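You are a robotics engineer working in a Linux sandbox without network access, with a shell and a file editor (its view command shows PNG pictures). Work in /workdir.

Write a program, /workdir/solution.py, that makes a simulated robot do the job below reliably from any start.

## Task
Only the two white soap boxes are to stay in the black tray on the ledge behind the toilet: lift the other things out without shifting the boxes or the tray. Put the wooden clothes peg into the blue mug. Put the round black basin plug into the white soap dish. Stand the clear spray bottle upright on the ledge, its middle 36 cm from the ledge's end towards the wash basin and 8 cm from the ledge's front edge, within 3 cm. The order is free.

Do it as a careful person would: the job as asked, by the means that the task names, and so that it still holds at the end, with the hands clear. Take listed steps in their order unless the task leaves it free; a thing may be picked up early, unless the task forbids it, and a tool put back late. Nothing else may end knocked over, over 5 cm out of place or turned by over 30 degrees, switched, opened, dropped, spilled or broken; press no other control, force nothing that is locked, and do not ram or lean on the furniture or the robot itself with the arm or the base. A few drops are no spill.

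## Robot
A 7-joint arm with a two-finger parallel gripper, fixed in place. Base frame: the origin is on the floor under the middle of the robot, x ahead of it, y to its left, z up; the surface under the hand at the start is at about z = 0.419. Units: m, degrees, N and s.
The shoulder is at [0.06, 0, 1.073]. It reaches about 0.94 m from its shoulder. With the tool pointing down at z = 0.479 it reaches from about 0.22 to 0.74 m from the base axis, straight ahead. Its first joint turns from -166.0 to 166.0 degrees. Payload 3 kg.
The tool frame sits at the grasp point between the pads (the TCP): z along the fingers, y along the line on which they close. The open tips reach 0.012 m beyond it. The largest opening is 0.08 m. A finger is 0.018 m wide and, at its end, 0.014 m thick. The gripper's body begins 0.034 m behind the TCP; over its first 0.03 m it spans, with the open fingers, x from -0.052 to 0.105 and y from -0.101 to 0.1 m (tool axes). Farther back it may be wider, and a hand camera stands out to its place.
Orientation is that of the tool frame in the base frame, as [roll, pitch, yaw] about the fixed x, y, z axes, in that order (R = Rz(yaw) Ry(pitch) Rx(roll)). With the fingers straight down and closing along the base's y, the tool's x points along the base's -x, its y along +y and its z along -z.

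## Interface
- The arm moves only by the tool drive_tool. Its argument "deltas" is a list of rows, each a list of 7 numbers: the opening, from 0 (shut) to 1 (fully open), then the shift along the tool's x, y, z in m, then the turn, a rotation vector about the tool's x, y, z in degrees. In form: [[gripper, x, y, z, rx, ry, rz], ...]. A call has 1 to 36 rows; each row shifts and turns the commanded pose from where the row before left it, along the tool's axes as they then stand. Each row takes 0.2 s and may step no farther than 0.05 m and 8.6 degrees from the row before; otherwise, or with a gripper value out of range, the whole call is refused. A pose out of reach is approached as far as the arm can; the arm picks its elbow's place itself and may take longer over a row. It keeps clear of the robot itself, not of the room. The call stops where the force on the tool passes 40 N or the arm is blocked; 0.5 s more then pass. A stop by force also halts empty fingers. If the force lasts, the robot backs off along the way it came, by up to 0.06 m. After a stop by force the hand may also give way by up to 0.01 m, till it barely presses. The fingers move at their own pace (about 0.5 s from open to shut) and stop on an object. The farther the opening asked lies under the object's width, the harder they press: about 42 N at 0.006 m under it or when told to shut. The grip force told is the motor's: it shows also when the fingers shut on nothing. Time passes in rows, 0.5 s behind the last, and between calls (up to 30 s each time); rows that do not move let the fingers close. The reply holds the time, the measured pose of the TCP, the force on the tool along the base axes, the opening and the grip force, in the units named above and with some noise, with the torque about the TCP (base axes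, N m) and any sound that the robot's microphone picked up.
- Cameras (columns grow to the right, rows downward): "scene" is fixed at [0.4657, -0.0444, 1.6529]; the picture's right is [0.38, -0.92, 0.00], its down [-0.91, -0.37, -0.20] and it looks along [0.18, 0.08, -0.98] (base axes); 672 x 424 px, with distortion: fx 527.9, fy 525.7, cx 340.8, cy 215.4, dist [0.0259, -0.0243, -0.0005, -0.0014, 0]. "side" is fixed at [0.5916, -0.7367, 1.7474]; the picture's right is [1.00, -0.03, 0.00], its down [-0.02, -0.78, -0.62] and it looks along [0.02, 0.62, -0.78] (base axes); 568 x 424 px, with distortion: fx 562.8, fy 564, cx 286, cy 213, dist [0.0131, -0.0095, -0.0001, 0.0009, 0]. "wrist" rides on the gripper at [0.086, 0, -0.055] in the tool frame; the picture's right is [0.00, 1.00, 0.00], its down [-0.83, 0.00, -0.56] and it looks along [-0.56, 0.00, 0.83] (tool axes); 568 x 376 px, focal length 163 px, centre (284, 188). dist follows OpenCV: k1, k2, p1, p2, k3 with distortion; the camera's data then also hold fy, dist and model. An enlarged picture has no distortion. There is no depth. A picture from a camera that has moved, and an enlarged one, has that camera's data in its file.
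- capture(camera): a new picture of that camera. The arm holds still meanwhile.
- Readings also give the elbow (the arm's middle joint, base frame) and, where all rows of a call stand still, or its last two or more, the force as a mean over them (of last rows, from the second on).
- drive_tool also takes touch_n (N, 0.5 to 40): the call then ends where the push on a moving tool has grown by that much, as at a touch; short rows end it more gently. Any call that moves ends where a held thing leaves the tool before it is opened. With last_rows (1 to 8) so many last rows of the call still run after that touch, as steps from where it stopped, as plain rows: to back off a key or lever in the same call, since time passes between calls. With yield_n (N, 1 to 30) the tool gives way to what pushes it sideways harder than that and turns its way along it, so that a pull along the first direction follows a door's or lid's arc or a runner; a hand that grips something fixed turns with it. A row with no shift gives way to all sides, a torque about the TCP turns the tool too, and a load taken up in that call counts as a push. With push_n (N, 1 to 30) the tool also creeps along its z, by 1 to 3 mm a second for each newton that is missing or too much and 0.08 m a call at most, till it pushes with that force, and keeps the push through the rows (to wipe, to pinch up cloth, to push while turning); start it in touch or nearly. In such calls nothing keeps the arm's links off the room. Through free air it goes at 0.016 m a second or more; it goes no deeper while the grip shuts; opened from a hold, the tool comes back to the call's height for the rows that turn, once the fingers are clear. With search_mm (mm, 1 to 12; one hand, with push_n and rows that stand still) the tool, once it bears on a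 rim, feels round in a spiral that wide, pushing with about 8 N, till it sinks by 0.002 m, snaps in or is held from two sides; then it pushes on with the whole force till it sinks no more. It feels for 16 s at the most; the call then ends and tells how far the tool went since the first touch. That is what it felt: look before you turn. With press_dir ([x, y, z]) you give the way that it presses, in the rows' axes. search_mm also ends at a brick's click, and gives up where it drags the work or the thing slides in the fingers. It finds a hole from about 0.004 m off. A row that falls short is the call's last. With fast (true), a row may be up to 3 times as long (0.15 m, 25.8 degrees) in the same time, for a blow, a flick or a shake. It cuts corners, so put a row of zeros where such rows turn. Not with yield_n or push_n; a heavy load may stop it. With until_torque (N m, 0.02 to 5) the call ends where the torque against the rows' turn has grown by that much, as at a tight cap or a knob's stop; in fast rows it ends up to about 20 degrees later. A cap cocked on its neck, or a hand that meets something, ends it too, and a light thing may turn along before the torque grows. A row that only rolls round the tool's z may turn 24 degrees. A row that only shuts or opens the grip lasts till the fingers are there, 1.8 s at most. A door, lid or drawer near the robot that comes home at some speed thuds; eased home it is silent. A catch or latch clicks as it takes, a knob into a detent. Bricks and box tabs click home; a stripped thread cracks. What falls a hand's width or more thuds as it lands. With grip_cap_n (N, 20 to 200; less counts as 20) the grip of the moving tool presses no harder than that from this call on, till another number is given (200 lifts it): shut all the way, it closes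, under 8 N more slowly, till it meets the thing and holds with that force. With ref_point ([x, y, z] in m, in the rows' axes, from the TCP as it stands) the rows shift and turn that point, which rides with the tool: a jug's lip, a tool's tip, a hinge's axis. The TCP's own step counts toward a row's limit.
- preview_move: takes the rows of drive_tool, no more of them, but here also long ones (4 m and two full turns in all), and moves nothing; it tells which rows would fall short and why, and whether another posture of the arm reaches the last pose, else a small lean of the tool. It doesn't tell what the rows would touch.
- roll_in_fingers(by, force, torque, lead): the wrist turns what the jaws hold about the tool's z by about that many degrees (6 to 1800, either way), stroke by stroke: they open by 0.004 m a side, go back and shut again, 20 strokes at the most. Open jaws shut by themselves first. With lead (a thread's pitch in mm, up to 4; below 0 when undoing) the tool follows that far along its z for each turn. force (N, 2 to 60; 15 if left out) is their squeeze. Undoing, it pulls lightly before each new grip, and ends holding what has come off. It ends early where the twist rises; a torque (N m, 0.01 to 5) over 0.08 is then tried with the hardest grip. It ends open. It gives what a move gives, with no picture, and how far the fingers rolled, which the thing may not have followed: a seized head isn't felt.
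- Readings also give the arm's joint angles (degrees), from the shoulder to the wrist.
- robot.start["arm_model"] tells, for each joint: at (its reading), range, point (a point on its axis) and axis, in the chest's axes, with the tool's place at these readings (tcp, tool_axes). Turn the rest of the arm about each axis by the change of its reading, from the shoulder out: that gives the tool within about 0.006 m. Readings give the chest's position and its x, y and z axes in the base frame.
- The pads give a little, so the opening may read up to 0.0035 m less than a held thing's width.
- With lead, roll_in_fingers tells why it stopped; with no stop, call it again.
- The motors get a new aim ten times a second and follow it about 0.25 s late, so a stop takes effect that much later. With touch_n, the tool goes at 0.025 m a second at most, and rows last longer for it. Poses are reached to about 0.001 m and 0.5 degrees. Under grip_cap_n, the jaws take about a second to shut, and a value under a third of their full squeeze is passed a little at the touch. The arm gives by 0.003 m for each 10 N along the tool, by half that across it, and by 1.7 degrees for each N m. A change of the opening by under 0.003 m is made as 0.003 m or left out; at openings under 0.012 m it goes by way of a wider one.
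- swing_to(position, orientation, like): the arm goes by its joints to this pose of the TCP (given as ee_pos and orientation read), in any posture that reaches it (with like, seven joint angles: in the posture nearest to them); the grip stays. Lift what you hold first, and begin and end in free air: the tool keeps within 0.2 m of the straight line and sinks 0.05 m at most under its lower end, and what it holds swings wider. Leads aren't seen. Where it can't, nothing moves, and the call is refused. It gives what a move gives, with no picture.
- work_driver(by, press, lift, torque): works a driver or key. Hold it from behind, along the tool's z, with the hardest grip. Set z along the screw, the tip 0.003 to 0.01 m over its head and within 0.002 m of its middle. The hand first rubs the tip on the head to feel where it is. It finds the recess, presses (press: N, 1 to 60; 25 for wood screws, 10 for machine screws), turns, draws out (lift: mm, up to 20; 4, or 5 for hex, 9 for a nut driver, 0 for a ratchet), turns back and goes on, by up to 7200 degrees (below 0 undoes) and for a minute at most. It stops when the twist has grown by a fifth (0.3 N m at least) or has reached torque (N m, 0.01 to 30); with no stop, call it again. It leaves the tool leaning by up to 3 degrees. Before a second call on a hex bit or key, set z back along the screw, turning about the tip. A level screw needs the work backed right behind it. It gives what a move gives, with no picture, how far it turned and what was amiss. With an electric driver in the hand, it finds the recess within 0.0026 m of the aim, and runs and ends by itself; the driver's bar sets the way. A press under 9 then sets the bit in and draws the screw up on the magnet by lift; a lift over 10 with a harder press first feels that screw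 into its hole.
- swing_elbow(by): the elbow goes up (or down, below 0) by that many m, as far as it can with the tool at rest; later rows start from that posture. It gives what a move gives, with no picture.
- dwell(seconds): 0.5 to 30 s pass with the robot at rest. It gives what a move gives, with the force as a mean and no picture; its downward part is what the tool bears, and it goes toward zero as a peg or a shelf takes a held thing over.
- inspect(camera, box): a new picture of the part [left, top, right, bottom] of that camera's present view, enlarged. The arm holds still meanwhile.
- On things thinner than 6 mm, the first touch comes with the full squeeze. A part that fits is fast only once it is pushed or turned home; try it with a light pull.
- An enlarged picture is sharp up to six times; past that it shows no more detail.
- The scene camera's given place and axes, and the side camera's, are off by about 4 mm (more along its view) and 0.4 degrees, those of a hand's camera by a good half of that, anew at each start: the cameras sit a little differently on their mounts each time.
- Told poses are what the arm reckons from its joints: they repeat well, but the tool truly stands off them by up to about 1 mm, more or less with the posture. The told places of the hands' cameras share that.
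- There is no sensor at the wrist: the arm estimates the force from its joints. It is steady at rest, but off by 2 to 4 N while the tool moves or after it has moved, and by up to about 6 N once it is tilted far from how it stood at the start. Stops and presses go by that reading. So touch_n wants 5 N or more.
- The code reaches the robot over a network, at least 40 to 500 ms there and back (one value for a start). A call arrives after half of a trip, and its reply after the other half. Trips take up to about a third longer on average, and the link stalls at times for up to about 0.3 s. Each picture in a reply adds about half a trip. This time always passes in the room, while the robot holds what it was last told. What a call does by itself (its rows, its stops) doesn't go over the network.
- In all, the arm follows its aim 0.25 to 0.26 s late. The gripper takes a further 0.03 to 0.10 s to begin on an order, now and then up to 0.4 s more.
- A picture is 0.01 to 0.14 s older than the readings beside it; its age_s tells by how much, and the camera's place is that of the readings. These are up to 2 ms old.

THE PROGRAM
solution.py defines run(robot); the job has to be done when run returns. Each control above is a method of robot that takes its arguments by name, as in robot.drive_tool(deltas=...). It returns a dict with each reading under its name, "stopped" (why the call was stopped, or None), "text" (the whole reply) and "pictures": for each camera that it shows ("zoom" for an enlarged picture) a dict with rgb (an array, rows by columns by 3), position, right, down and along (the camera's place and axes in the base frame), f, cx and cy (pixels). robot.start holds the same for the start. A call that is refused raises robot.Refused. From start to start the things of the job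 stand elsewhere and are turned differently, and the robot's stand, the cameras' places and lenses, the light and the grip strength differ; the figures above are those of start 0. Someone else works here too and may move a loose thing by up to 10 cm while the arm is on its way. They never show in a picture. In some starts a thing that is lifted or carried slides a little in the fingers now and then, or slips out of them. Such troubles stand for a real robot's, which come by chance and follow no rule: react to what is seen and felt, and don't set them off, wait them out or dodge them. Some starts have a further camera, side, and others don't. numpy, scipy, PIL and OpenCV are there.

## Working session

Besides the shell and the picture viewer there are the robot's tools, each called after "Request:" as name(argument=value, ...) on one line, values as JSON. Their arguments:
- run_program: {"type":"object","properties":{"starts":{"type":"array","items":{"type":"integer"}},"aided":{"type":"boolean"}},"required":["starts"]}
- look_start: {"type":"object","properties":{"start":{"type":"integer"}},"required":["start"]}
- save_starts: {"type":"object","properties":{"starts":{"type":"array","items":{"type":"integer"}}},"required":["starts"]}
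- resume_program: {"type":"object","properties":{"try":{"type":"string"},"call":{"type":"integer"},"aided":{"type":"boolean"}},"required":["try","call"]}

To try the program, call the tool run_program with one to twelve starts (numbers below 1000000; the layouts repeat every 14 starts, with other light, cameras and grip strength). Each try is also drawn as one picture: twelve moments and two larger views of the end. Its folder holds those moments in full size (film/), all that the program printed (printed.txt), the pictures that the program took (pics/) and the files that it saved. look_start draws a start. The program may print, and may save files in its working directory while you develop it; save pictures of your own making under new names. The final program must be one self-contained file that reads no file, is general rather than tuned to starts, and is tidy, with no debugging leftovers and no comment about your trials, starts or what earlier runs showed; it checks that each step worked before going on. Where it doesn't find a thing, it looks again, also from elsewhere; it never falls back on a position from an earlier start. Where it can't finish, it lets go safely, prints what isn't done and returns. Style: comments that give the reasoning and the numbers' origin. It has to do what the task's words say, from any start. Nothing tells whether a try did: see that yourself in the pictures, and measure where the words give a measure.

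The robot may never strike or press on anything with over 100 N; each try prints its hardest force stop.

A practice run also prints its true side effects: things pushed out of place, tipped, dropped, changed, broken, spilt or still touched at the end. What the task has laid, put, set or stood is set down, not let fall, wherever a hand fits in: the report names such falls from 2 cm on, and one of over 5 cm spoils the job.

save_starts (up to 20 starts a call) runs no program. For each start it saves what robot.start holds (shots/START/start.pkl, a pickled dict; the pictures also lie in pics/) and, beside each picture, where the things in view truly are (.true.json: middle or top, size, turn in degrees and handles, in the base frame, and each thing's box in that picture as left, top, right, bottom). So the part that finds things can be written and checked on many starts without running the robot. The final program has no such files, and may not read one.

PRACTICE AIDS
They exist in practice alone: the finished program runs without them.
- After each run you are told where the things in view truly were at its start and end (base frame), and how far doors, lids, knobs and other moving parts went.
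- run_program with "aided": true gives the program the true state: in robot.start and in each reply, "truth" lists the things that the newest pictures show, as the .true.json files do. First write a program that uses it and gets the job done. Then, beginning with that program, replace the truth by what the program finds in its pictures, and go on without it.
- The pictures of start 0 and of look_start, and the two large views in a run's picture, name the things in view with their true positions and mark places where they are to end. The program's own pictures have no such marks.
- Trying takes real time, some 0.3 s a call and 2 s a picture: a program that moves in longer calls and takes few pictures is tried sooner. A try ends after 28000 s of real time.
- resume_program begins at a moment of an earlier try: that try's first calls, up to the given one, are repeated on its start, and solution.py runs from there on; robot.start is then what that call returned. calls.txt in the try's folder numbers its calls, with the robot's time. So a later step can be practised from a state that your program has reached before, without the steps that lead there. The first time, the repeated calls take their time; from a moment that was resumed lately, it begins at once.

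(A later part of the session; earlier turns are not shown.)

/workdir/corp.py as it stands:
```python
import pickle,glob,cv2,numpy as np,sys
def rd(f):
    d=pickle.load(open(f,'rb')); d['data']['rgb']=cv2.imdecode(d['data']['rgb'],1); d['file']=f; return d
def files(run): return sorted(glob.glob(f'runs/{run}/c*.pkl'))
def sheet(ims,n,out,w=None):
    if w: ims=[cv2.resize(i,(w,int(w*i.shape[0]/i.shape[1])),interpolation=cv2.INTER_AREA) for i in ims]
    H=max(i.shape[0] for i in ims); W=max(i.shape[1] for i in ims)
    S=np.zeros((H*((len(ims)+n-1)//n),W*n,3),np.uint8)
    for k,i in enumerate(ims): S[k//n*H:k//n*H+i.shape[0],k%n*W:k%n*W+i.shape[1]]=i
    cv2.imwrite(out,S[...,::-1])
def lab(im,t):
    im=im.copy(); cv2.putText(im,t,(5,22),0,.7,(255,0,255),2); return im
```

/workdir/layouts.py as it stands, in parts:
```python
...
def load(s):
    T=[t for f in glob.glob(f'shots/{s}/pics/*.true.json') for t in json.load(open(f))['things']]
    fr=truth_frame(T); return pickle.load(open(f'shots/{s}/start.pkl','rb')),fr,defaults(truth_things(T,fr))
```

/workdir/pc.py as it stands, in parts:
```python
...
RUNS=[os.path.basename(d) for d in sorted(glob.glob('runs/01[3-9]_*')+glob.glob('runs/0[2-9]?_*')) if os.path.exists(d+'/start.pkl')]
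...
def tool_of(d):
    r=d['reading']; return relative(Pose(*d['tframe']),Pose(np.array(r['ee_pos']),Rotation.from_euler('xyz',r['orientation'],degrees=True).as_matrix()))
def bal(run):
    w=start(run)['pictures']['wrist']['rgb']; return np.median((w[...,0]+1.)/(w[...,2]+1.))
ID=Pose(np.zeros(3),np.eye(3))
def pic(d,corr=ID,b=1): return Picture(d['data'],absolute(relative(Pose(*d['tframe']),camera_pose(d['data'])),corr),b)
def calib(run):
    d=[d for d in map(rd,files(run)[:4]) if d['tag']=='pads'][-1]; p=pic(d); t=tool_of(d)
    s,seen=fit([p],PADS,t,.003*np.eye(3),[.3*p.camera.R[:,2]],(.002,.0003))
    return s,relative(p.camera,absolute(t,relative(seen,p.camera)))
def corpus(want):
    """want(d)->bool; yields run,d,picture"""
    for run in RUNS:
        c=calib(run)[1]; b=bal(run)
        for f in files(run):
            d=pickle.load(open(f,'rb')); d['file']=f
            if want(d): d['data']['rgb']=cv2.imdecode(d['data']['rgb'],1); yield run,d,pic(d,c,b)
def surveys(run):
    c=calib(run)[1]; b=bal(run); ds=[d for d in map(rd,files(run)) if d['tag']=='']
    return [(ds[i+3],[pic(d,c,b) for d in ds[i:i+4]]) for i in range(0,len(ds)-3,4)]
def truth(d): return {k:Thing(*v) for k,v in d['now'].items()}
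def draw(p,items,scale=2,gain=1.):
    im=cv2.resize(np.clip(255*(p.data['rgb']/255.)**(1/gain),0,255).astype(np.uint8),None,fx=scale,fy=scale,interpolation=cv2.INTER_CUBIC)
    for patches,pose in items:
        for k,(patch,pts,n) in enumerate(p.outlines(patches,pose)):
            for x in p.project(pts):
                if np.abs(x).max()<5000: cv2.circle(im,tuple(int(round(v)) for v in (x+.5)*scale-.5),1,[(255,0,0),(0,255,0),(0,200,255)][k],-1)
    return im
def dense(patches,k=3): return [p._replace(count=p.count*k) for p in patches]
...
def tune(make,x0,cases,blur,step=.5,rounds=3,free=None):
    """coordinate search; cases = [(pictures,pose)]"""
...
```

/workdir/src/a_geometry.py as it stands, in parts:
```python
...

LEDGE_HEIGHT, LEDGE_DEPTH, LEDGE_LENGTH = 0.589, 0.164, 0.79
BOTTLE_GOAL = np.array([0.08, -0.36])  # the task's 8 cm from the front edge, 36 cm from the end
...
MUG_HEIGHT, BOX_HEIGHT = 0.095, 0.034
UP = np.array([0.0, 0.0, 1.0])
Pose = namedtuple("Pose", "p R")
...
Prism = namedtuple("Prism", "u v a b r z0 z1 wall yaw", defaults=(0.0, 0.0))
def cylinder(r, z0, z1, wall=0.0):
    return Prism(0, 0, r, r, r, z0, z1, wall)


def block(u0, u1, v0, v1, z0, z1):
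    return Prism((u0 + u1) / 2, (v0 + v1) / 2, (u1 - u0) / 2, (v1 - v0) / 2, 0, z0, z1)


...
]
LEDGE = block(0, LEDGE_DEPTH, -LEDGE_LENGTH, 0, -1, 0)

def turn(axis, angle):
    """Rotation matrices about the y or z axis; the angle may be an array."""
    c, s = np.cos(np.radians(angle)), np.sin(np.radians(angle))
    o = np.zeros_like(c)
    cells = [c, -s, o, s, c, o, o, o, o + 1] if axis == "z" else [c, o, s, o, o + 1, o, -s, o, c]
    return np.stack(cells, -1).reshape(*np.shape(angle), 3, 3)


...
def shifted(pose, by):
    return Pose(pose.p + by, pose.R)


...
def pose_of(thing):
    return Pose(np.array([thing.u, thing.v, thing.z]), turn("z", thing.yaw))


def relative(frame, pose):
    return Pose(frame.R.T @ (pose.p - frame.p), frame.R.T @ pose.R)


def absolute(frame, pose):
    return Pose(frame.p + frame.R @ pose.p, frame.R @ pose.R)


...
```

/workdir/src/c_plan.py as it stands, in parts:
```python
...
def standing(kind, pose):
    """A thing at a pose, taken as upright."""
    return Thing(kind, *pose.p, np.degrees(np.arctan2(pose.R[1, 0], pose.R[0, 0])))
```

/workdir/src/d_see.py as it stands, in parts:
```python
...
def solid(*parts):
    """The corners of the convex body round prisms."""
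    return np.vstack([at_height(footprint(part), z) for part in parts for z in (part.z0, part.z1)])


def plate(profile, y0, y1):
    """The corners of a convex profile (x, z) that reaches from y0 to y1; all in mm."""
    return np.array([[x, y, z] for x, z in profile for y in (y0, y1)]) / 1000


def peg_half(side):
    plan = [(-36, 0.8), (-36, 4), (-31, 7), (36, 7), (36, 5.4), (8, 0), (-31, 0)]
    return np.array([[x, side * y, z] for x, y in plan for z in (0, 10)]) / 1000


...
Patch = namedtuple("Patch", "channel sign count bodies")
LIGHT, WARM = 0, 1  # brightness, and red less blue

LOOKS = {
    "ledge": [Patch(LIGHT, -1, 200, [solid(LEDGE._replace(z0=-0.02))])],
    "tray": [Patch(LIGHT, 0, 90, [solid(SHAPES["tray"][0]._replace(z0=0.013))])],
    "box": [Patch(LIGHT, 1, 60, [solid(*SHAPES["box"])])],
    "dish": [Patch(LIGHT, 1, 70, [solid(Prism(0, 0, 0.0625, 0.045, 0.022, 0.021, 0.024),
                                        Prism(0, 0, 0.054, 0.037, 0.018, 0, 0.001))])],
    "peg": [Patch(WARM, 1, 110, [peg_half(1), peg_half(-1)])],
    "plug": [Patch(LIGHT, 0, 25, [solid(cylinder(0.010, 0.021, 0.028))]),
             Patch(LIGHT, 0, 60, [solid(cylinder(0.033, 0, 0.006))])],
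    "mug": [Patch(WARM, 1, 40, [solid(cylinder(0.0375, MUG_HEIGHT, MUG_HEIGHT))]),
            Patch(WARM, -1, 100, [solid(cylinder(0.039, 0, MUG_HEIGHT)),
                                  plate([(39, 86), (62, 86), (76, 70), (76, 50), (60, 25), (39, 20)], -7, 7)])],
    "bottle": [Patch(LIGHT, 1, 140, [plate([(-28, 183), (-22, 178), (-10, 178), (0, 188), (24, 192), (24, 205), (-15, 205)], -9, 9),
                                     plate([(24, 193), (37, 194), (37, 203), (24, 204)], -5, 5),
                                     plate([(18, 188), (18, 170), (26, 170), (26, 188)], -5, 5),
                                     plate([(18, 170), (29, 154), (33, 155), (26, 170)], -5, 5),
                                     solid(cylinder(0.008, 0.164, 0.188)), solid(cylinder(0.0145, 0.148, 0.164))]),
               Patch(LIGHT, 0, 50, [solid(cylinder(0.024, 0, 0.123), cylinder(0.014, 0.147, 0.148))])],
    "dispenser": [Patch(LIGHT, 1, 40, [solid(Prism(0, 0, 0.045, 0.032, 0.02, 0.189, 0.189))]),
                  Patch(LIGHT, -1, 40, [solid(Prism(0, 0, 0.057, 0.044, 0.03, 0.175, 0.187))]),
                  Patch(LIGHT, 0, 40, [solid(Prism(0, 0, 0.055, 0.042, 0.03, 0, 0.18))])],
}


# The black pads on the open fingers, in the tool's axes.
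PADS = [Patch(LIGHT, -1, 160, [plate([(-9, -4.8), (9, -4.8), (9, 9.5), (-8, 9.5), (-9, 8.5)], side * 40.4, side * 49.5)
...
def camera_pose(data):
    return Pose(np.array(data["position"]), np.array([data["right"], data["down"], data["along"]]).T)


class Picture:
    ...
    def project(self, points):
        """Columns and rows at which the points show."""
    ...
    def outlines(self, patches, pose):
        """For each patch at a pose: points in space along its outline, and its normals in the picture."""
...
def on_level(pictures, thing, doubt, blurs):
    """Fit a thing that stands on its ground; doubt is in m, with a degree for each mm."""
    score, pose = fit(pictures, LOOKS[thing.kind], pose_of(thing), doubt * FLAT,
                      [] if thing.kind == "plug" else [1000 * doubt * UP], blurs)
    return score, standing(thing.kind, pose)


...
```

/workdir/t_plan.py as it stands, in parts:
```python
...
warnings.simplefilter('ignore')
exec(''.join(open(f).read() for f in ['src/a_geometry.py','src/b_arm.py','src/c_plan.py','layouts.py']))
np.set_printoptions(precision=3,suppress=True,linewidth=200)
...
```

View /workdir/v/a.png

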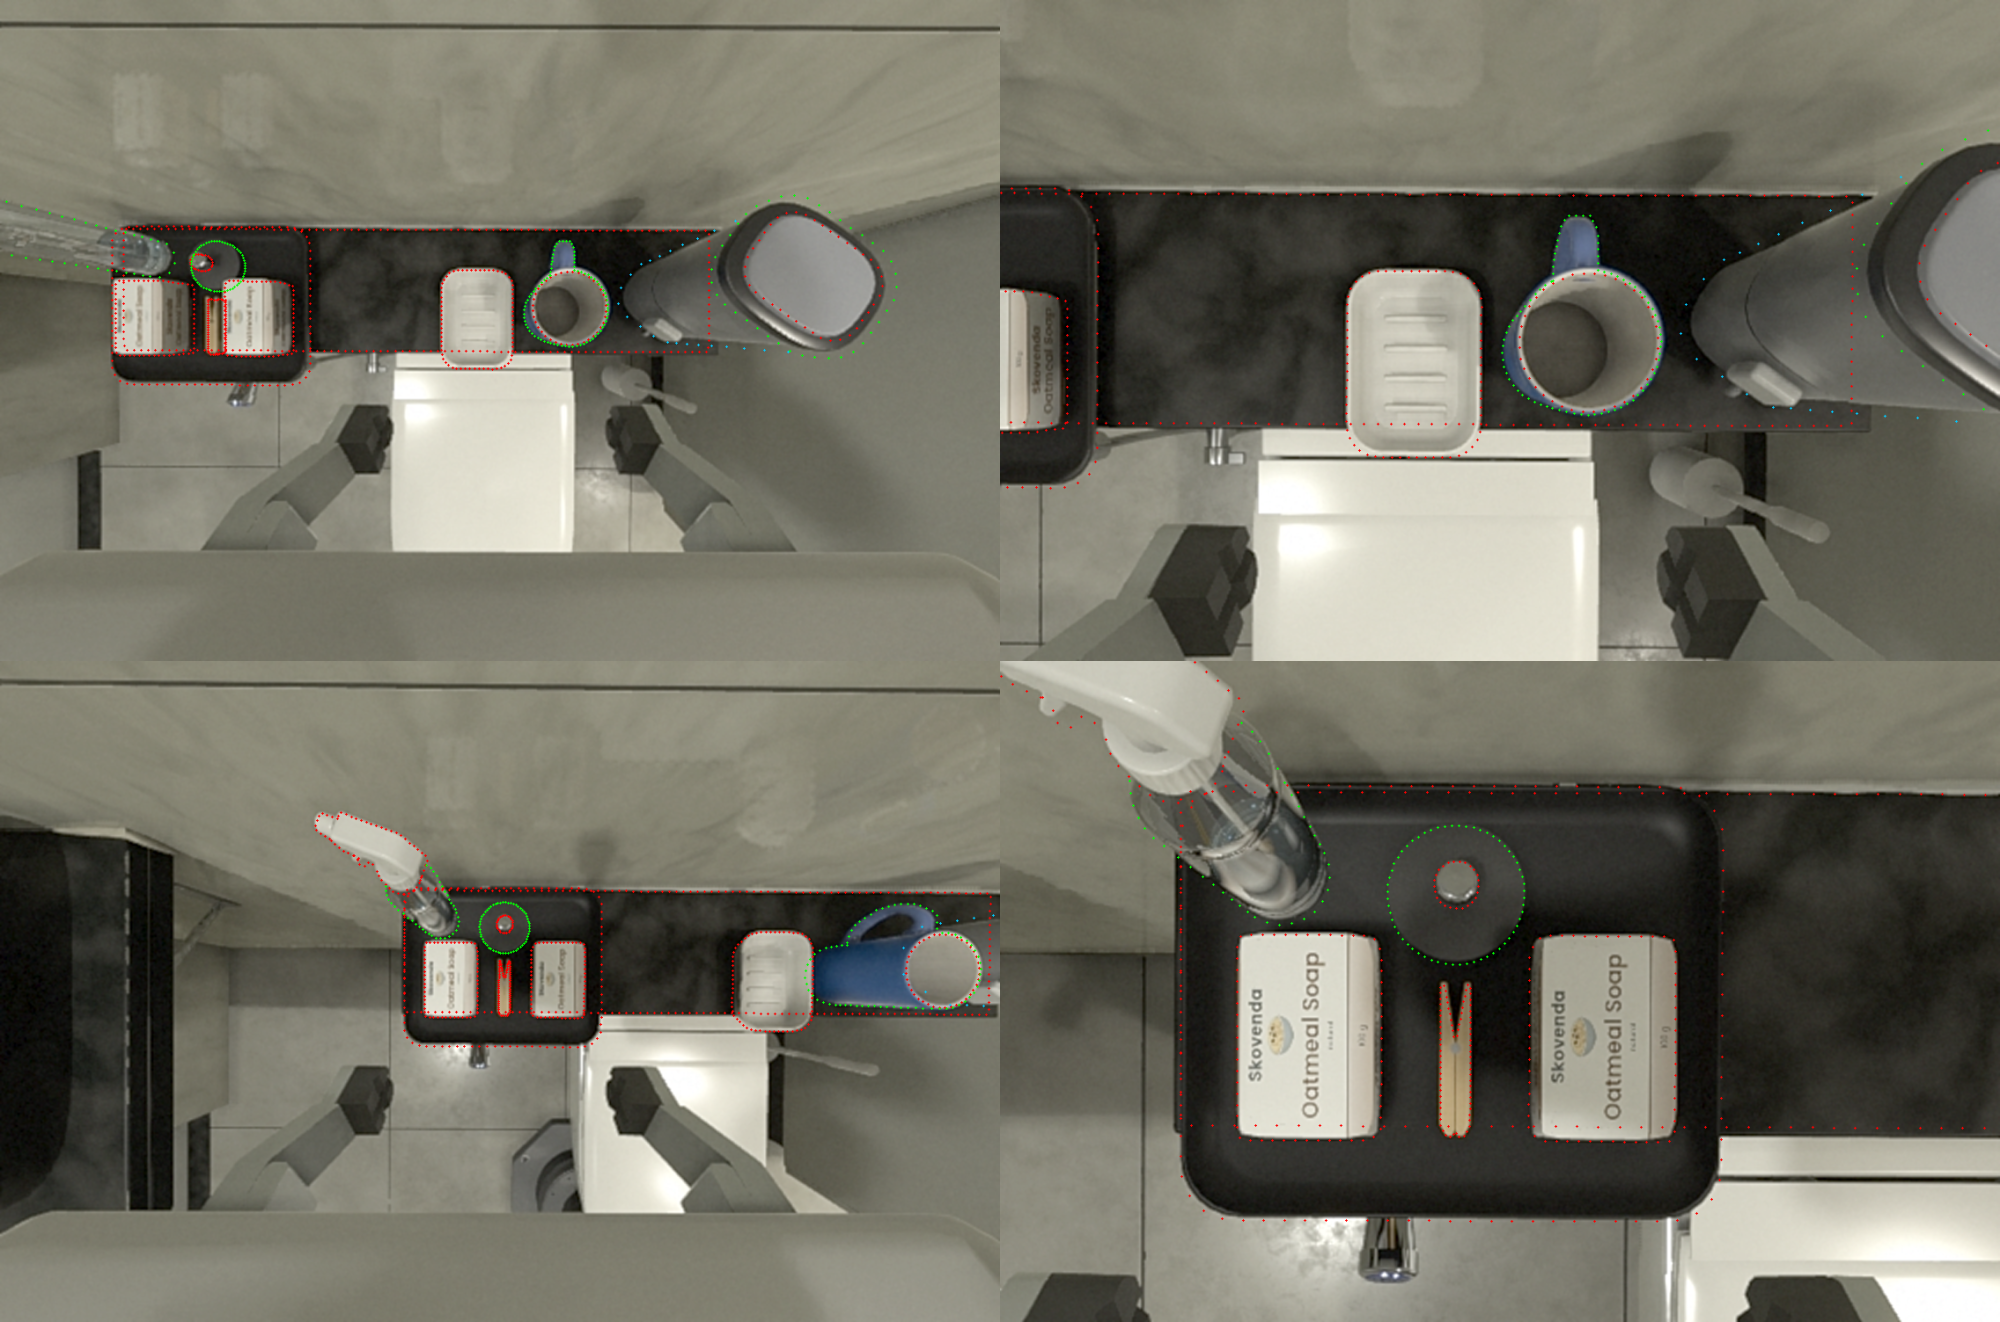

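```bash
cd /workdir && cat > t2.py <<'EOF'
from pc import *
import sys
M=.001
MAKE={
'ledge':(lambda u0,u1,v0,v1,z: [Patch(LIGHT,-1,200,[solid(block(u0*M,u1*M,v0*M,v1*M,z*M,0))])],[-4,164,-803,3,-20],None),
'tray':(lambda a,b,r,z0,z1:[Patch(LIGHT,0,90,[solid(Prism(0,0,a*M,b*M,r*M,z0*M,z1*M))])],[101.5,126,27,13,16],None),
'box':(lambda a,b,r,z,a2,b2,z2,a0,b0:[Patch(LIGHT,1,60,[solid(Prism(0,0,a*M,b*M,r*M,.004,z*M),Prism(0,0,a2*M,b2*M,.002,z*M,z2*M),Prism(0,0,a0*M,b0*M,.002,0,0))])],[46,31,4,30,43,28,34,43,28],None),
'dish':(lambda a,b,r,z0,z1,a0,b0:[Patch(LIGHT,1,70,[solid(Prism(0,0,a*M,b*M,r*M,z0*M,z1*M),Prism(0,0,a0*M,b0*M,.018,0,0))])],[62.5,45,22,21,24,54,37],None),
'peg':(lambda a,b,c,w,t,pv,z:[Patch(WARM,1,110,[np.array([[x,s*y,h] for x,y in [(-36,a),(-36,b),(-c,w),(36,w),(36,t),(pv,0),(-c,0)] for h in (0,z)])*M for s in (1,-1)])],[.8,4,31,7,5.4,8,10],None),
'plug':(lambda r,z0,z1,R,h,r2,h2:[Patch(LIGHT,0,25,[solid(cylinder(r*M,z0*M,z1*M))]),Patch(LIGHT,0,60,[solid(cylinder(R*M,h2*M,h*M),cylinder(r2*M,0,0))])],[10,21,28,33,6,31,2],None),
'mug':(lambda ri,R,r0,z0,x1,z1,x2,z2,z3,x4,z4,w:[Patch(WARM,1,40,[solid(cylinder(ri*M,.095,.095))]),Patch(WARM,-1,100,[solid(cylinder(R*M,z0*M,.094),cylinder(r0*M,0,0)),plate([(37,z1),(x1,z1),(x2,z2),(x2,z3),(x4,z4),(37,18)],-w,w)])],[37.5,39,33,20,62,86,76,70,50,60,25,7],None),
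'dispenser':(lambda a,b,r,z,A,B,R,Z0,Z1,a0,b0:[Patch(LIGHT,1,40,[solid(Prism(0,0,a*M,b*M,r*M,z*M,z*M))]),Patch(LIGHT,-1,40,[solid(Prism(0,0,A*M,B*M,R*M,Z0*M,Z1*M))]),Patch(LIGHT,0,40,[solid(Prism(0,0,a0*M,b0*M,R*M,0,Z0*M))])],[44,32,25,189,55,42,34,178,186,52,39],None),
'bottle':(lambda a,b,c,d,e,f,g,h,w,n,nr,t0,t1,tz,t2,tz2,tw,nk,cr,c0,c1,R,sz,r0,sr:[Patch(LIGHT,1,140,[plate([(a,b),(c,d),(e,d),(2,f),(g,f+1),(g,h),(-17,h)],-w,w),plate([(g,198.5-nr),(n,199-nr),(n,198+nr),(g,198.5+nr)],-nr,nr),plate([(t0,188),(t0,tz),(t1,tz),(t1,188)],-tw,tw),plate([(t0,tz),(t2-3,tz2),(t2,tz2),(t1,tz)],-tw,tw),solid(cylinder(nk*M,.164,.188)),solid(cylinder(cr*M,c0*M,c1*M))]),Patch(LIGHT,0,50,[solid(cylinder(R*M,.006,sz*M),cylinder(r0*M,0,0),cylinder(sr*M,.147,.148))])],[-28,183,-22,178,-10,190,24,205,9,37,5,18,26,170,33,154,5,8,14.5,148,164,24,123,21,13],None),
}
S=[sv for run in RUNS for sv in [surveys(run)[0]]]
for kind in sys.argv[1:]:
    make,x,free=MAKE[kind]
    if kind=='ledge': cases=[(ps,ID) for d,ps in S]
    else:
        cases=[(ps[2:] if kind in('tray','box','peg','plug','bottle') else ps[:3],pose_of(t)) for d,ps in S for t in truth(d).values() if t.kind==kind]
        tr=[([p],pose_of(truth(d)[kind])) for r,d,p in corpus(lambda d:d['tag']=='track '+kind and kind in d['now'])]
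        cases+=tr[::max(1,len(tr)//14)]
    for it,blur in enumerate((.0015,.0008,.0006)):
        off=[]
        for ps,pose in cases:
            f=fit(ps,make(*x),pose,.002*FLAT,[] if kind=='plug' else [(.2 if kind in('ledge','tray') else 1.5)*UP],(.002,.0006))[1]; off.append(f)
        e=np.array([f.p-pose.p for f,(ps,pose) in zip(off,cases)]); m=np.median(e,0)-[.0007,.0004,0]
        yaw=np.median([standing('',relative(pose,f)).yaw for f,(ps,pose) in zip(off,cases)])
        if kind=='dispenser': m*=0; yaw*=0
        x,b=tune(make,x,[(ps,Pose(f.p-m,f.R@turn('z',-yaw))) for f,(ps,_) in zip(off,cases)],blur,step=1. if it==0 else .5,rounds=2)
        print(kind,len(cases),'err',1000*np.median(e,0)[:2],1000*e.std(0)[:2],'yaw %.1f'%yaw,'score %.2f'%b,x if it==2 else '',flush=True)
EOF
(python t2.py ledge tray box dish peg plug > v/t2a.txt 2>&1 &  python t2.py mug dispenser bottle > v/t2b.txt 2>&1; wait); cat v/t2a.txt v/t2b.txt
```

```text
ledge 10 err [0.97 0.84] [1.52 0.97] yaw -0.1 score 0.43 
ledge 10 err [0.94 0.38] [1.83 1.  ] yaw -0.1 score 0.42 
ledge 10 err [1.12 0.42] [1.88 1.01] yaw -0.0 score 0.42 [  -5.    163.75 -803.75    3.5   -20.  ]
tray 10 err [1.61 1.56] [0.93 0.89] yaw 0.1 score 0.48 
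tray 10 err [1.17 0.66] [0.89 1.03] yaw 0.1 score 0.47 
tray 10 err [1.09 0.67] [0.9  0.97] yaw -0.0 score 0.46 [102.   124.5   27.25  13.    17.75]
box 20 err [0.87 0.27] [0.8 1. ] yaw 0.1 score 0.79 
box 20 err [0.69 0.24] [0.8  0.96] yaw 0.1 score 0.79 
box 20 err [0.7  0.26] [0.81 0.98] yaw 0.1 score 0.78 [45.5  30.5  11.75 32.75 44.   28.75 28.25 47.25 28.75]
dish 30 err [ 0.74 -0.38] [1.52 1.86] yaw 0.2 score 0.58 
dish 30 err [ 0.6  -0.23] [1.22 1.73] yaw 0.0 score 0.56 
dish 30 err [0.56 0.11] [1.21 1.74] yaw -0.1 score 0.56 [62.5  45.   25.5  21.5  24.   54.   35.25]
peg 26 err [ 0.54 -0.24] [1.04 0.81] yaw 0.1 score 0.65 
peg 26 err [ 0.39 -0.24] [1.19 0.81] yaw 0.1 score 0.61 
peg 26 err [ 0.45 -0.18] [1.61 0.82] yaw 0.1 score 0.57 [-0.2   4.25 31.5   7.25  4.65 10.25  7.25]
plug 24 err [1.4  0.42] [2.24 1.42] yaw 0.0 score 0.45 
plug 24 err [1.26 0.29] [2.31 1.32] yaw 0.0 score 0.46 
plug 24 err [1.29 0.2 ] [2.21 1.37] yaw 0.0 score 0.46 [ 9.   21.75 28.25 33.    6.25 26.25  5.75]
mug 28 err [-0.31 -0.32] [1.35 1.33] yaw 0.6 score 0.50 
mug 28 err [0.54 0.26] [1.44 1.37] yaw 0.1 score 0.58 
mug 28 err [0.47 0.3 ] [1.3  1.33] yaw 0.4 score 0.56 [38.   40.5  37.75 95.5  58.5  84.75 73.   70.75 53.25 58.5  24.5   7.25]
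dispenser 10 err [0.13 3.59] [1.36 0.8 ] yaw 0.0 score 0.63 
dispenser 10 err [0.16 3.83] [1.39 0.81] yaw 0.0 score 0.60 
dispenser 10 err [0.06 3.89] [1.36 0.84] yaw 0.0 score 0.60 [ 44.5   34.    28.75 189.    55.25  42.    35.5  179.   186.    52.    39.75]
bottle 24 err [1.32 1.11] [2.66 1.3 ] yaw 0.2 score 0.45 
bottle 24 err [2.02 0.7 ] [1.51 1.16] yaw 1.1 score 0.45 
bottle 24 err [0.52 0.82] [1.19 1.01] yaw -0.3 score 0.46 [-26.   187.5  -20.25 182.5  -10.75 194.    25.25 205.     8.5   39.     4.25  27.    26.75 177.25  38.75 155.5    4.     6.25  14.25 151.5  167.5   23.75 124.25  22.25  10.75]
```

```bash
cd /workdir && python - <<'EOF'
s=open('src/d_see.py').read()
old=s[s.index("LOOKS = {"):s.index("# The black pads on the open fingers")]
new='''LOOKS = {
    "ledge": [Patch(LIGHT, -1, 200, [solid(LEDGE._replace(z0=-0.02))])],
    "tray": [Patch(LIGHT, 0, 90, [solid(Prism(0, 0, 0.102, 0.125, 0.027, 0.013, 0.017))])],
    "box": [Patch(LIGHT, 1, 60, [solid(Prism(0, 0, 0.0455, 0.0305, 0.011, 0.004, 0.033),
                                       Prism(0, 0, 0.045, 0.0288, 0.002, 0, 0.031))])],
    "dish": [Patch(LIGHT, 1, 70, [solid(Prism(0, 0, 0.0625, 0.045, 0.0255, 0.0215, 0.024),
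                                        Prism(0, 0, 0.054, 0.036, 0.018, 0, 0))])],
    "peg": [Patch(WARM, 1, 110, [peg_half(1), peg_half(-1)])],
    "plug": [Patch(LIGHT, 0, 25, [solid(cylinder(0.009, 0.022, 0.028))]),
             Patch(LIGHT, 0, 60, [solid(cylinder(0.033, 0.005, 0.006), cylinder(0.028, 0, 0))])],
    "mug": [Patch(WARM, 1, 40, [solid(cylinder(0.038, MUG_HEIGHT, MUG_HEIGHT))]),
            Patch(WARM, -1, 100, [solid(cylinder(0.0405, 0.094, 0.094), cylinder(0.0375, 0, 0)),
                                  plate([(37, 85), (58, 85), (73, 71), (73, 53), (58, 25), (37, 18)], -7, 7)])],
    "bottle": [Patch(LIGHT, 1, 140, [plate([(-26, 187.5), (-20, 182.5), (-11, 182.5), (2, 194), (25, 195), (25, 205), (-17, 205)], -8.5, 8.5),
                                     plate([(25, 194), (39, 195), (39, 202), (25, 203)], -4.3, 4.3),
                                     plate([(22, 188), (22, 177), (27, 177), (27, 188)], -4, 4),
                                     plate([(22, 177), (35, 155.5), (38.5, 155.5), (27, 177)], -4, 4),
                                     solid(cylinder(0.0065, 0.164, 0.188)), solid(cylinder(0.0143, 0.1515, 0.1675))]),
               Patch(LIGHT, 0, 50, [solid(cylinder(0.0238, 0.006, 0.124), cylinder(0.022, 0, 0), cylinder(0.011, 0.148, 0.148))])],
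    "dispenser": [Patch(LIGHT, 1, 40, [solid(Prism(0, 0, 0.0445, 0.034, 0.029, 0.189, 0.189))]),
                  Patch(LIGHT, -1, 40, [solid(Prism(0, 0, 0.055, 0.042, 0.0355, 0.179, 0.186))]),
                  Patch(LIGHT, 0, 40, [solid(Prism(0, 0, 0.052, 0.04, 0.0355, 0, 0.179))])],
}

'''
s=s.replace(old,new)
s=s.replace("plan = [(-36, 0.8), (-36, 4), (-31, 7), (36, 7), (36, 5.4), (8, 0), (-31, 0)]","plan = [(-36, 0), (-36, 4.2), (-31.5, 7.2), (36, 7.2), (36, 4.7), (10, 0)]").replace("for z in (0, 10)]) / 1000","for z in (0, 9)]) / 1000")
open('src/d_see.py','w').write(s)
s=open('src/a_geometry.py').read()
s=s.replace("LEDGE = block(0, LEDGE_DEPTH, -LEDGE_LENGTH, 0, -1, 0)","LEDGE = block(-0.004, LEDGE_DEPTH, -LEDGE_LENGTH - 0.004, 0.004, -1, 0)  # its black slab juts out by 4 mm").replace("0.589, 0.164, 0.79","0.589, 0.164, 0.8")
open('src/a_geometry.py','w').write(s)
EOF
cat > t1.py <<'EOF'
from pc import *
import pc
pc.RUNS[:]=[RUNS[1]]
ims=[]
for kind,idx in (('peg',(0,-1)),('plug',(0,-1)),('bottle',(0,3,-1)),('mug',(0,)),('dish',(0,))):
    L=list(corpus(lambda d:d['tag']=='track '+kind))
    for i in idx:
        r,d,p=L[i]; T=truth(d); s,f=on_level([p],T[kind],.003,(.002,.0005)); t=T[kind]
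        ims.append(lab(draw(p,[(dense(LOOKS[kind],2),pose_of(f))]+[(dense(LOOKS['box'],4),pose_of(T[b])) for b in ('box1','box2')],2,1.5),'%.2f %.1f %.1f %.1f'%(s,1000*(f.u-t.u),1000*(f.v-t.v),f.yaw-t.yaw)))
sheet(ims,3,'v/a.png',w=660)
EOF
python t1.py
```

```text
(no output)
```

View /workdir/v/a.png

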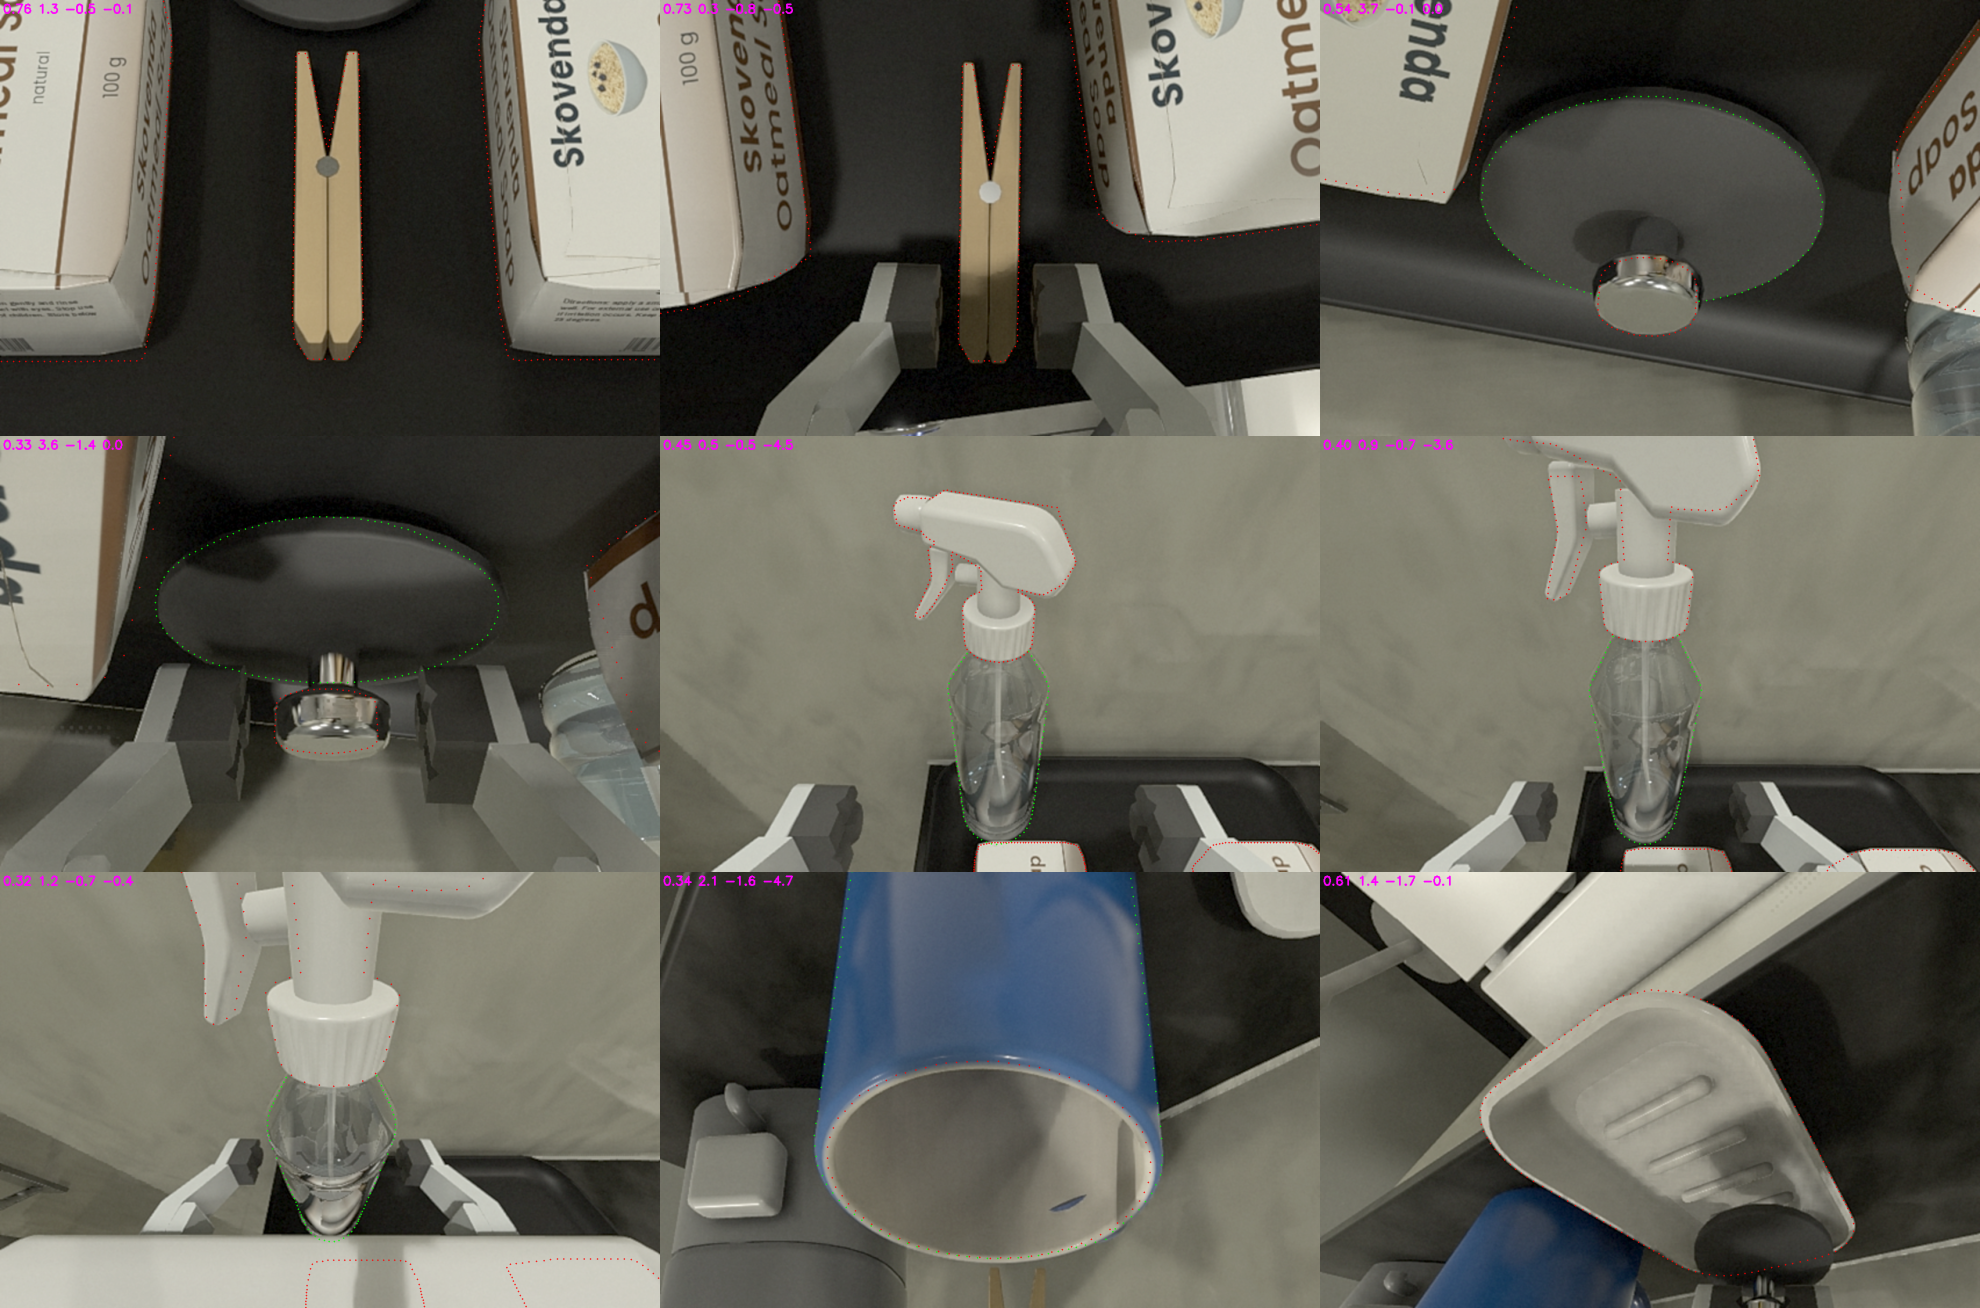

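```bash
cd /workdir && cat > t3.py <<'EOF'
from pc import *
import sys
out={}
for run in RUNS[int(sys.argv[1])::2]:
    c0=calib(run)[1]; b=bal(run); ds=[rd(f) for f in files(run)]
    sv=[d for d in ds if d['tag']==''][:4]; tr=[d for d in ds if d['tag'].startswith('track')]
    cases=[]
    for d in sv[1:]+tr:
        p=pic(d,c0,b); T=truth(d); name=d['tag'][6:]
        names={'':['mug','dish'] if d is sv[1] else ['box1','box2','peg'],'peg':['peg','box1','box2'],'plug':['plug','box1','box2'],'bottle':['bottle','box1','box2']}.get(name,[name])
        for k in names:
            if k not in T: continue
            # edge offsets along normals at the current calibration
            for patch,pts,n in p.outlines(dense(LOOKS[T[k].kind],2),pose_of(T[k])):
                if not len(pts): continue
                depth=np.maximum((pts-p.camera.p)@p.camera.R[:,2],.03); px=p.project(pts); mm=p.data['f']/depth/1000
                ts=np.linspace(-4,4,81); q=np.float32(px[:,None]+n[:,None]*(ts[None,:,None]*mm[:,None,None]))
                im=cv2.GaussianBlur(p.channels[patch.channel],(0,0),1.2); g=np.stack(np.gradient(im)[::-1],-1)
                a=(cv2.remap(g,q,None,cv2.INTER_LINEAR,borderValue=(np.nan,)*2)*n[:,None]).sum(-1); a=-patch.sign*a if patch.sign else np.abs(a)
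                ok=np.isfinite(a).all(1); a=np.nan_to_num(a); i=a.argmax(1); ok&=(a.max(1)>(1.5 if k=='plug' else 5))&(i>0)&(i<80)
                if ok.any(): cases.append((p,relative(Pose(*d['tframe']),camera_pose(d['data'])),pts[ok],n[ok],q[np.arange(len(i)),i][ok],mm[ok]))
    def res(x):
        c=Pose(x[:3]/1000,Rotation.from_rotvec(x[3:6],degrees=True).as_matrix()); r=[]
        for p,told,pts,n,q,mm in cases:
            cam=absolute(told,c); s=(pts+x[6:9]/1000-cam.p)@cam.R; px=p.data['f']*s[:,:2]/s[:,2:]+[p.data['cx'],p.data['cy']]
            r.append(((px-q)*n).sum(1)/mm)
        return np.concatenate(r+[x[6:9]*1])
    x0=np.r_[c0.p*1000,Rotation.from_matrix(c0.R).as_rotvec(degrees=True),0,0,0]
    x=least_squares(res,x0,loss='cauchy',f_scale=.5).x
    print(run,'pads',x0[:6],'things',x,'diff',(x-x0)[:3],'mad %.2f -> %.2f'%(np.median(np.abs(res(x0))),np.median(np.abs(res(x)))),flush=True); out[run]=x
pickle.dump(out,open('v/cal%s.pkl'%sys.argv[1],'wb'))
EOF
(python t3.py 0 > v/t2a.txt 2>&1 &  python t3.py 1 > v/t2b.txt 2>&1; wait); cat v/t2a.txt v/t2b.txt
```

```text
013_start29 pads [ 1.32 -1.14 -5.12  0.   -0.   -0.55] things [ 0.46 -0.9  -5.15 -0.13  0.06 -0.27 -0.18  1.23  0.18] diff [-0.86  0.24 -0.02] mad 0.90 -> 0.44
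013_start33 pads [ 2.35  0.06  2.17  0.    0.   -0.01] things [ 0.8  -0.49  2.09 -0.1   0.27 -0.06  0.34  1.05  0.74] diff [-1.55 -0.56 -0.08] mad 0.90 -> 0.51
013_start35 pads [ 1.25  1.07  3.14  0.   -0.   -0.08] things [ 1.86 -0.19  3.56 -0.12  0.02  0.04  1.68 -0.58  0.18] diff [ 0.61 -1.25  0.41] mad 0.83 -> 0.43
013_start37 pads [-2.51  0.17  1.49 -0.    0.   -0.11] things [-2.83 -1.24  1.12 -0.04  0.23  0.18  1.13 -0.79  0.46] diff [-0.32 -1.41 -0.37] mad 0.91 -> 0.48
013_start39 pads [ 2.07 -0.82 -0.28 -0.   -0.   -0.04] things [ 1.19 -0.73 -0.35 -0.22  0.21 -0.16 -0.23  0.13  0.47] diff [-0.89  0.09 -0.07] mad 0.70 -> 0.43
013_start32 pads [ 0.05  2.45 -2.26  0.   -0.   -0.05] things [-0.55  1.33 -2.22 -0.08  0.23 -0.17  1.52 -0.88  0.58] diff [-0.6  -1.12  0.03] mad 1.00 -> 0.44
013_start34 pads [-3.7  -0.44  3.25  0.    0.   -0.49] things [-3.49 -0.64  3.5   0.03  0.13 -0.1   0.46 -1.04  0.25] diff [ 0.21 -0.2   0.25] mad 0.80 -> 0.50
013_start36 pads [ 0.95  1.28 -2.94 -0.   -0.    0.07] things [ 0.91  2.05 -3.54 -0.04  0.23 -0.13  0.22 -1.01  1.55] diff [-0.04  0.77 -0.59] mad 1.00 -> 0.43
013_start38 pads [-0.3   0.46 -4.02  0.   -0.   -0.34] things [ 1.33 -0.31 -4.89  0.04 -0.4   0.05  1.44 -0.66  1.3 ] diff [ 1.63 -0.77 -0.87] mad 1.09 -> 0.48
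013_start41 pads [ 1.66 -2.55  6.25  0.    0.    0.32] things [ 1.52 -1.27  4.74  0.22 -0.17  0.4  -0.98  0.12  0.57] diff [-0.14  1.28 -1.52] mad 0.90 -> 0.58
```

```bash
cd /workdir && cat > t4.py <<'EOF'
from pc import *
import sys
M=.001
CAL=pickle.load(open('v/cal0.pkl','rb'))|pickle.load(open('v/cal1.pkl','rb'))
def cor(x): return Pose(x[:3]/1000,Rotation.from_rotvec(x[3:6],degrees=True).as_matrix())
MAKE={
'box':(lambda a,b,r,z,a2,b2,z2,a0,b0,zl:[Patch(LIGHT,1,60,[solid(Prism(0,0,a*M,b*M,r*M,zl*M,z*M),Prism(0,0,a2*M,b2*M,.002,z2*M,z2*M),Prism(0,0,a0*M,b0*M,.002,0,0))])],[46,31,4,26,44,28,34,44,28,8]),
'dish':(lambda a,b,r,z0,z1,a0,b0:[Patch(LIGHT,1,70,[solid(Prism(0,0,a*M,b*M,r*M,z0*M,z1*M),Prism(0,0,a0*M,b0*M,.018,0,0))])],[62.5,45,25,21,24,54,36]),
'peg':(lambda b,c,w,t,pv,z,z0:[Patch(WARM,1,110,[np.array([[x,s*y,h] for x,y in [(-36,0),(-36,b),(-c,w),(36,w),(36,t),(pv,0)] for h in (z0,z)])*M for s in (1,-1)])],[4.2,31.5,7,4.8,10,10,0]),
'plug':(lambda r,z0,z1,R,h,r2,r1:[Patch(LIGHT,0,25,[solid(cylinder(r*M,z0*M,z1*M-.001),cylinder(r1*M,z1*M,z1*M))]),Patch(LIGHT,0,60,[solid(cylinder(R*M,h*M,h*M),cylinder(r2*M,0,0))])],[9,22,30,33,6,32,8.5]),
'mug':(lambda ri,R,r0,z0,zi:[Patch(WARM,1,40,[solid(cylinder(ri*M,zi*M,zi*M))]),Patch(WARM,-1,100,[solid(cylinder(R*M,z0*M,z0*M),cylinder(r0*M,0,0)),LOOKS['mug'][1].bodies[1]])],[38,40.5,37.5,94,95]),
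'bottle':(lambda a,b,c,d,e,f,g,h,w,n,nr,t0,t1,tz,t2,tz2,tw,nk,cr,c0,c1,R,sz,r0,sr,bk,t3:[Patch(LIGHT,1,140,[plate([(a,b),(c,d),(e,d),(2,f),(g,f+1),(g,h),(bk,h)],-w,w),plate([(g,198.5-nr),(n,199-nr),(n,198+nr),(g,198.5+nr)],-nr,nr),plate([(t0,193),(t0,tz),(t1,tz),(t1,193)],-tw,tw),plate([(t0,tz),(t3,tz2),(t2,tz2),(t1,tz)],-tw,tw),solid(cylinder(nk*M,.164,.192)),solid(cylinder(cr*M,c0*M,c1*M))]),Patch(LIGHT,0,50,[solid(cylinder(R*M,.006,sz*M),cylinder(r0*M,0,0),cylinder(sr*M,.148,.148))])],[-26,187.5,-20,182.5,-11,194,25,205,8.5,39,4.5,20,27,175,37,155.5,4,8,14.3,151,167,23.8,124,22,11,-15,34]),
'pads':(lambda z0,z1,t,h,y0:[Patch(LIGHT,-1,160,[plate([(-h,z0),(h,z0),(h,z1),(-h+1,z1),(-h,z1-1)],s*(40+y0),s*(40+t)) for s in (-1,1)])],[-4.8,9.5,9.5,9,.4]),
}
for kind in sys.argv[1:]:
    make,x=MAKE[kind]; cases=[]
    for run in RUNS[:10]:
        X=CAL[run]; b=bal(run); ds=[rd(f) for f in files(run)]
        if kind=='pads': cases.append(([pic(ds[2],cor(X),b)],tool_of(ds[2]))); continue
        sv=[d for d in ds if d['tag']==''][:4]; tr=[d for d in ds if d['tag']=='track '+kind or kind=='box' and d['tag'] in('track peg','track plug')]
        for d in tr[RUNS.index(run)%2::2][:7]+[sv[1] if kind in('mug','dish') else sv[2] if kind=='bottle' else sv[3]]:
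            p=pic(d,cor(X),b); cases+=[([p],shifted(pose_of(t),X[6:9]/1000)) for t in truth(d).values() if t.kind==kind]
    for it,blur in enumerate((.001,.0005)):
        x,b=tune(make,x,cases,blur,step=1. if it==0 else .5,rounds=2)
    print(kind,len(cases),'score %.2f'%b,x,flush=True)
EOF
(python t4.py pads box dish peg plug mug > v/t2a.txt 2>&1 &  python t4.py bottle > v/t2b.txt 2>&1; wait); cat v/t2a.txt v/t2b.txt
```

```text
pads 10 score 0.45 [-4.55 11.   10.25  8.5   0.65]
box 160 score 0.42 [45.75 31.    7.75 29.5  42.   26.   33.5  45.   27.    7.  ]
dish 20 score 0.58 [62.5  44.75 26.25 20.   23.25 50.25 36.25]
peg 50 score 0.69 [ 4.2  30.5   7.    4.55  8.    9.5   2.  ]
plug 45 score 0.46 [ 9.25 21.75 28.25 33.25  5.75 24.    8.25]
mug 19 score 0.56 [37.75 40.5  38.25 94.75 94.5 ]
bottle 45 score 0.43 [-26.   188.75 -23.75 182.   -11.5  193.    27.   205.     7.5   38.     4.    18.25  26.   176.5   38.25 156.     5.     8.25  14.3  151.75 167.25  23.8  123.75  21.    10.5  -14.5   33.  ]
```

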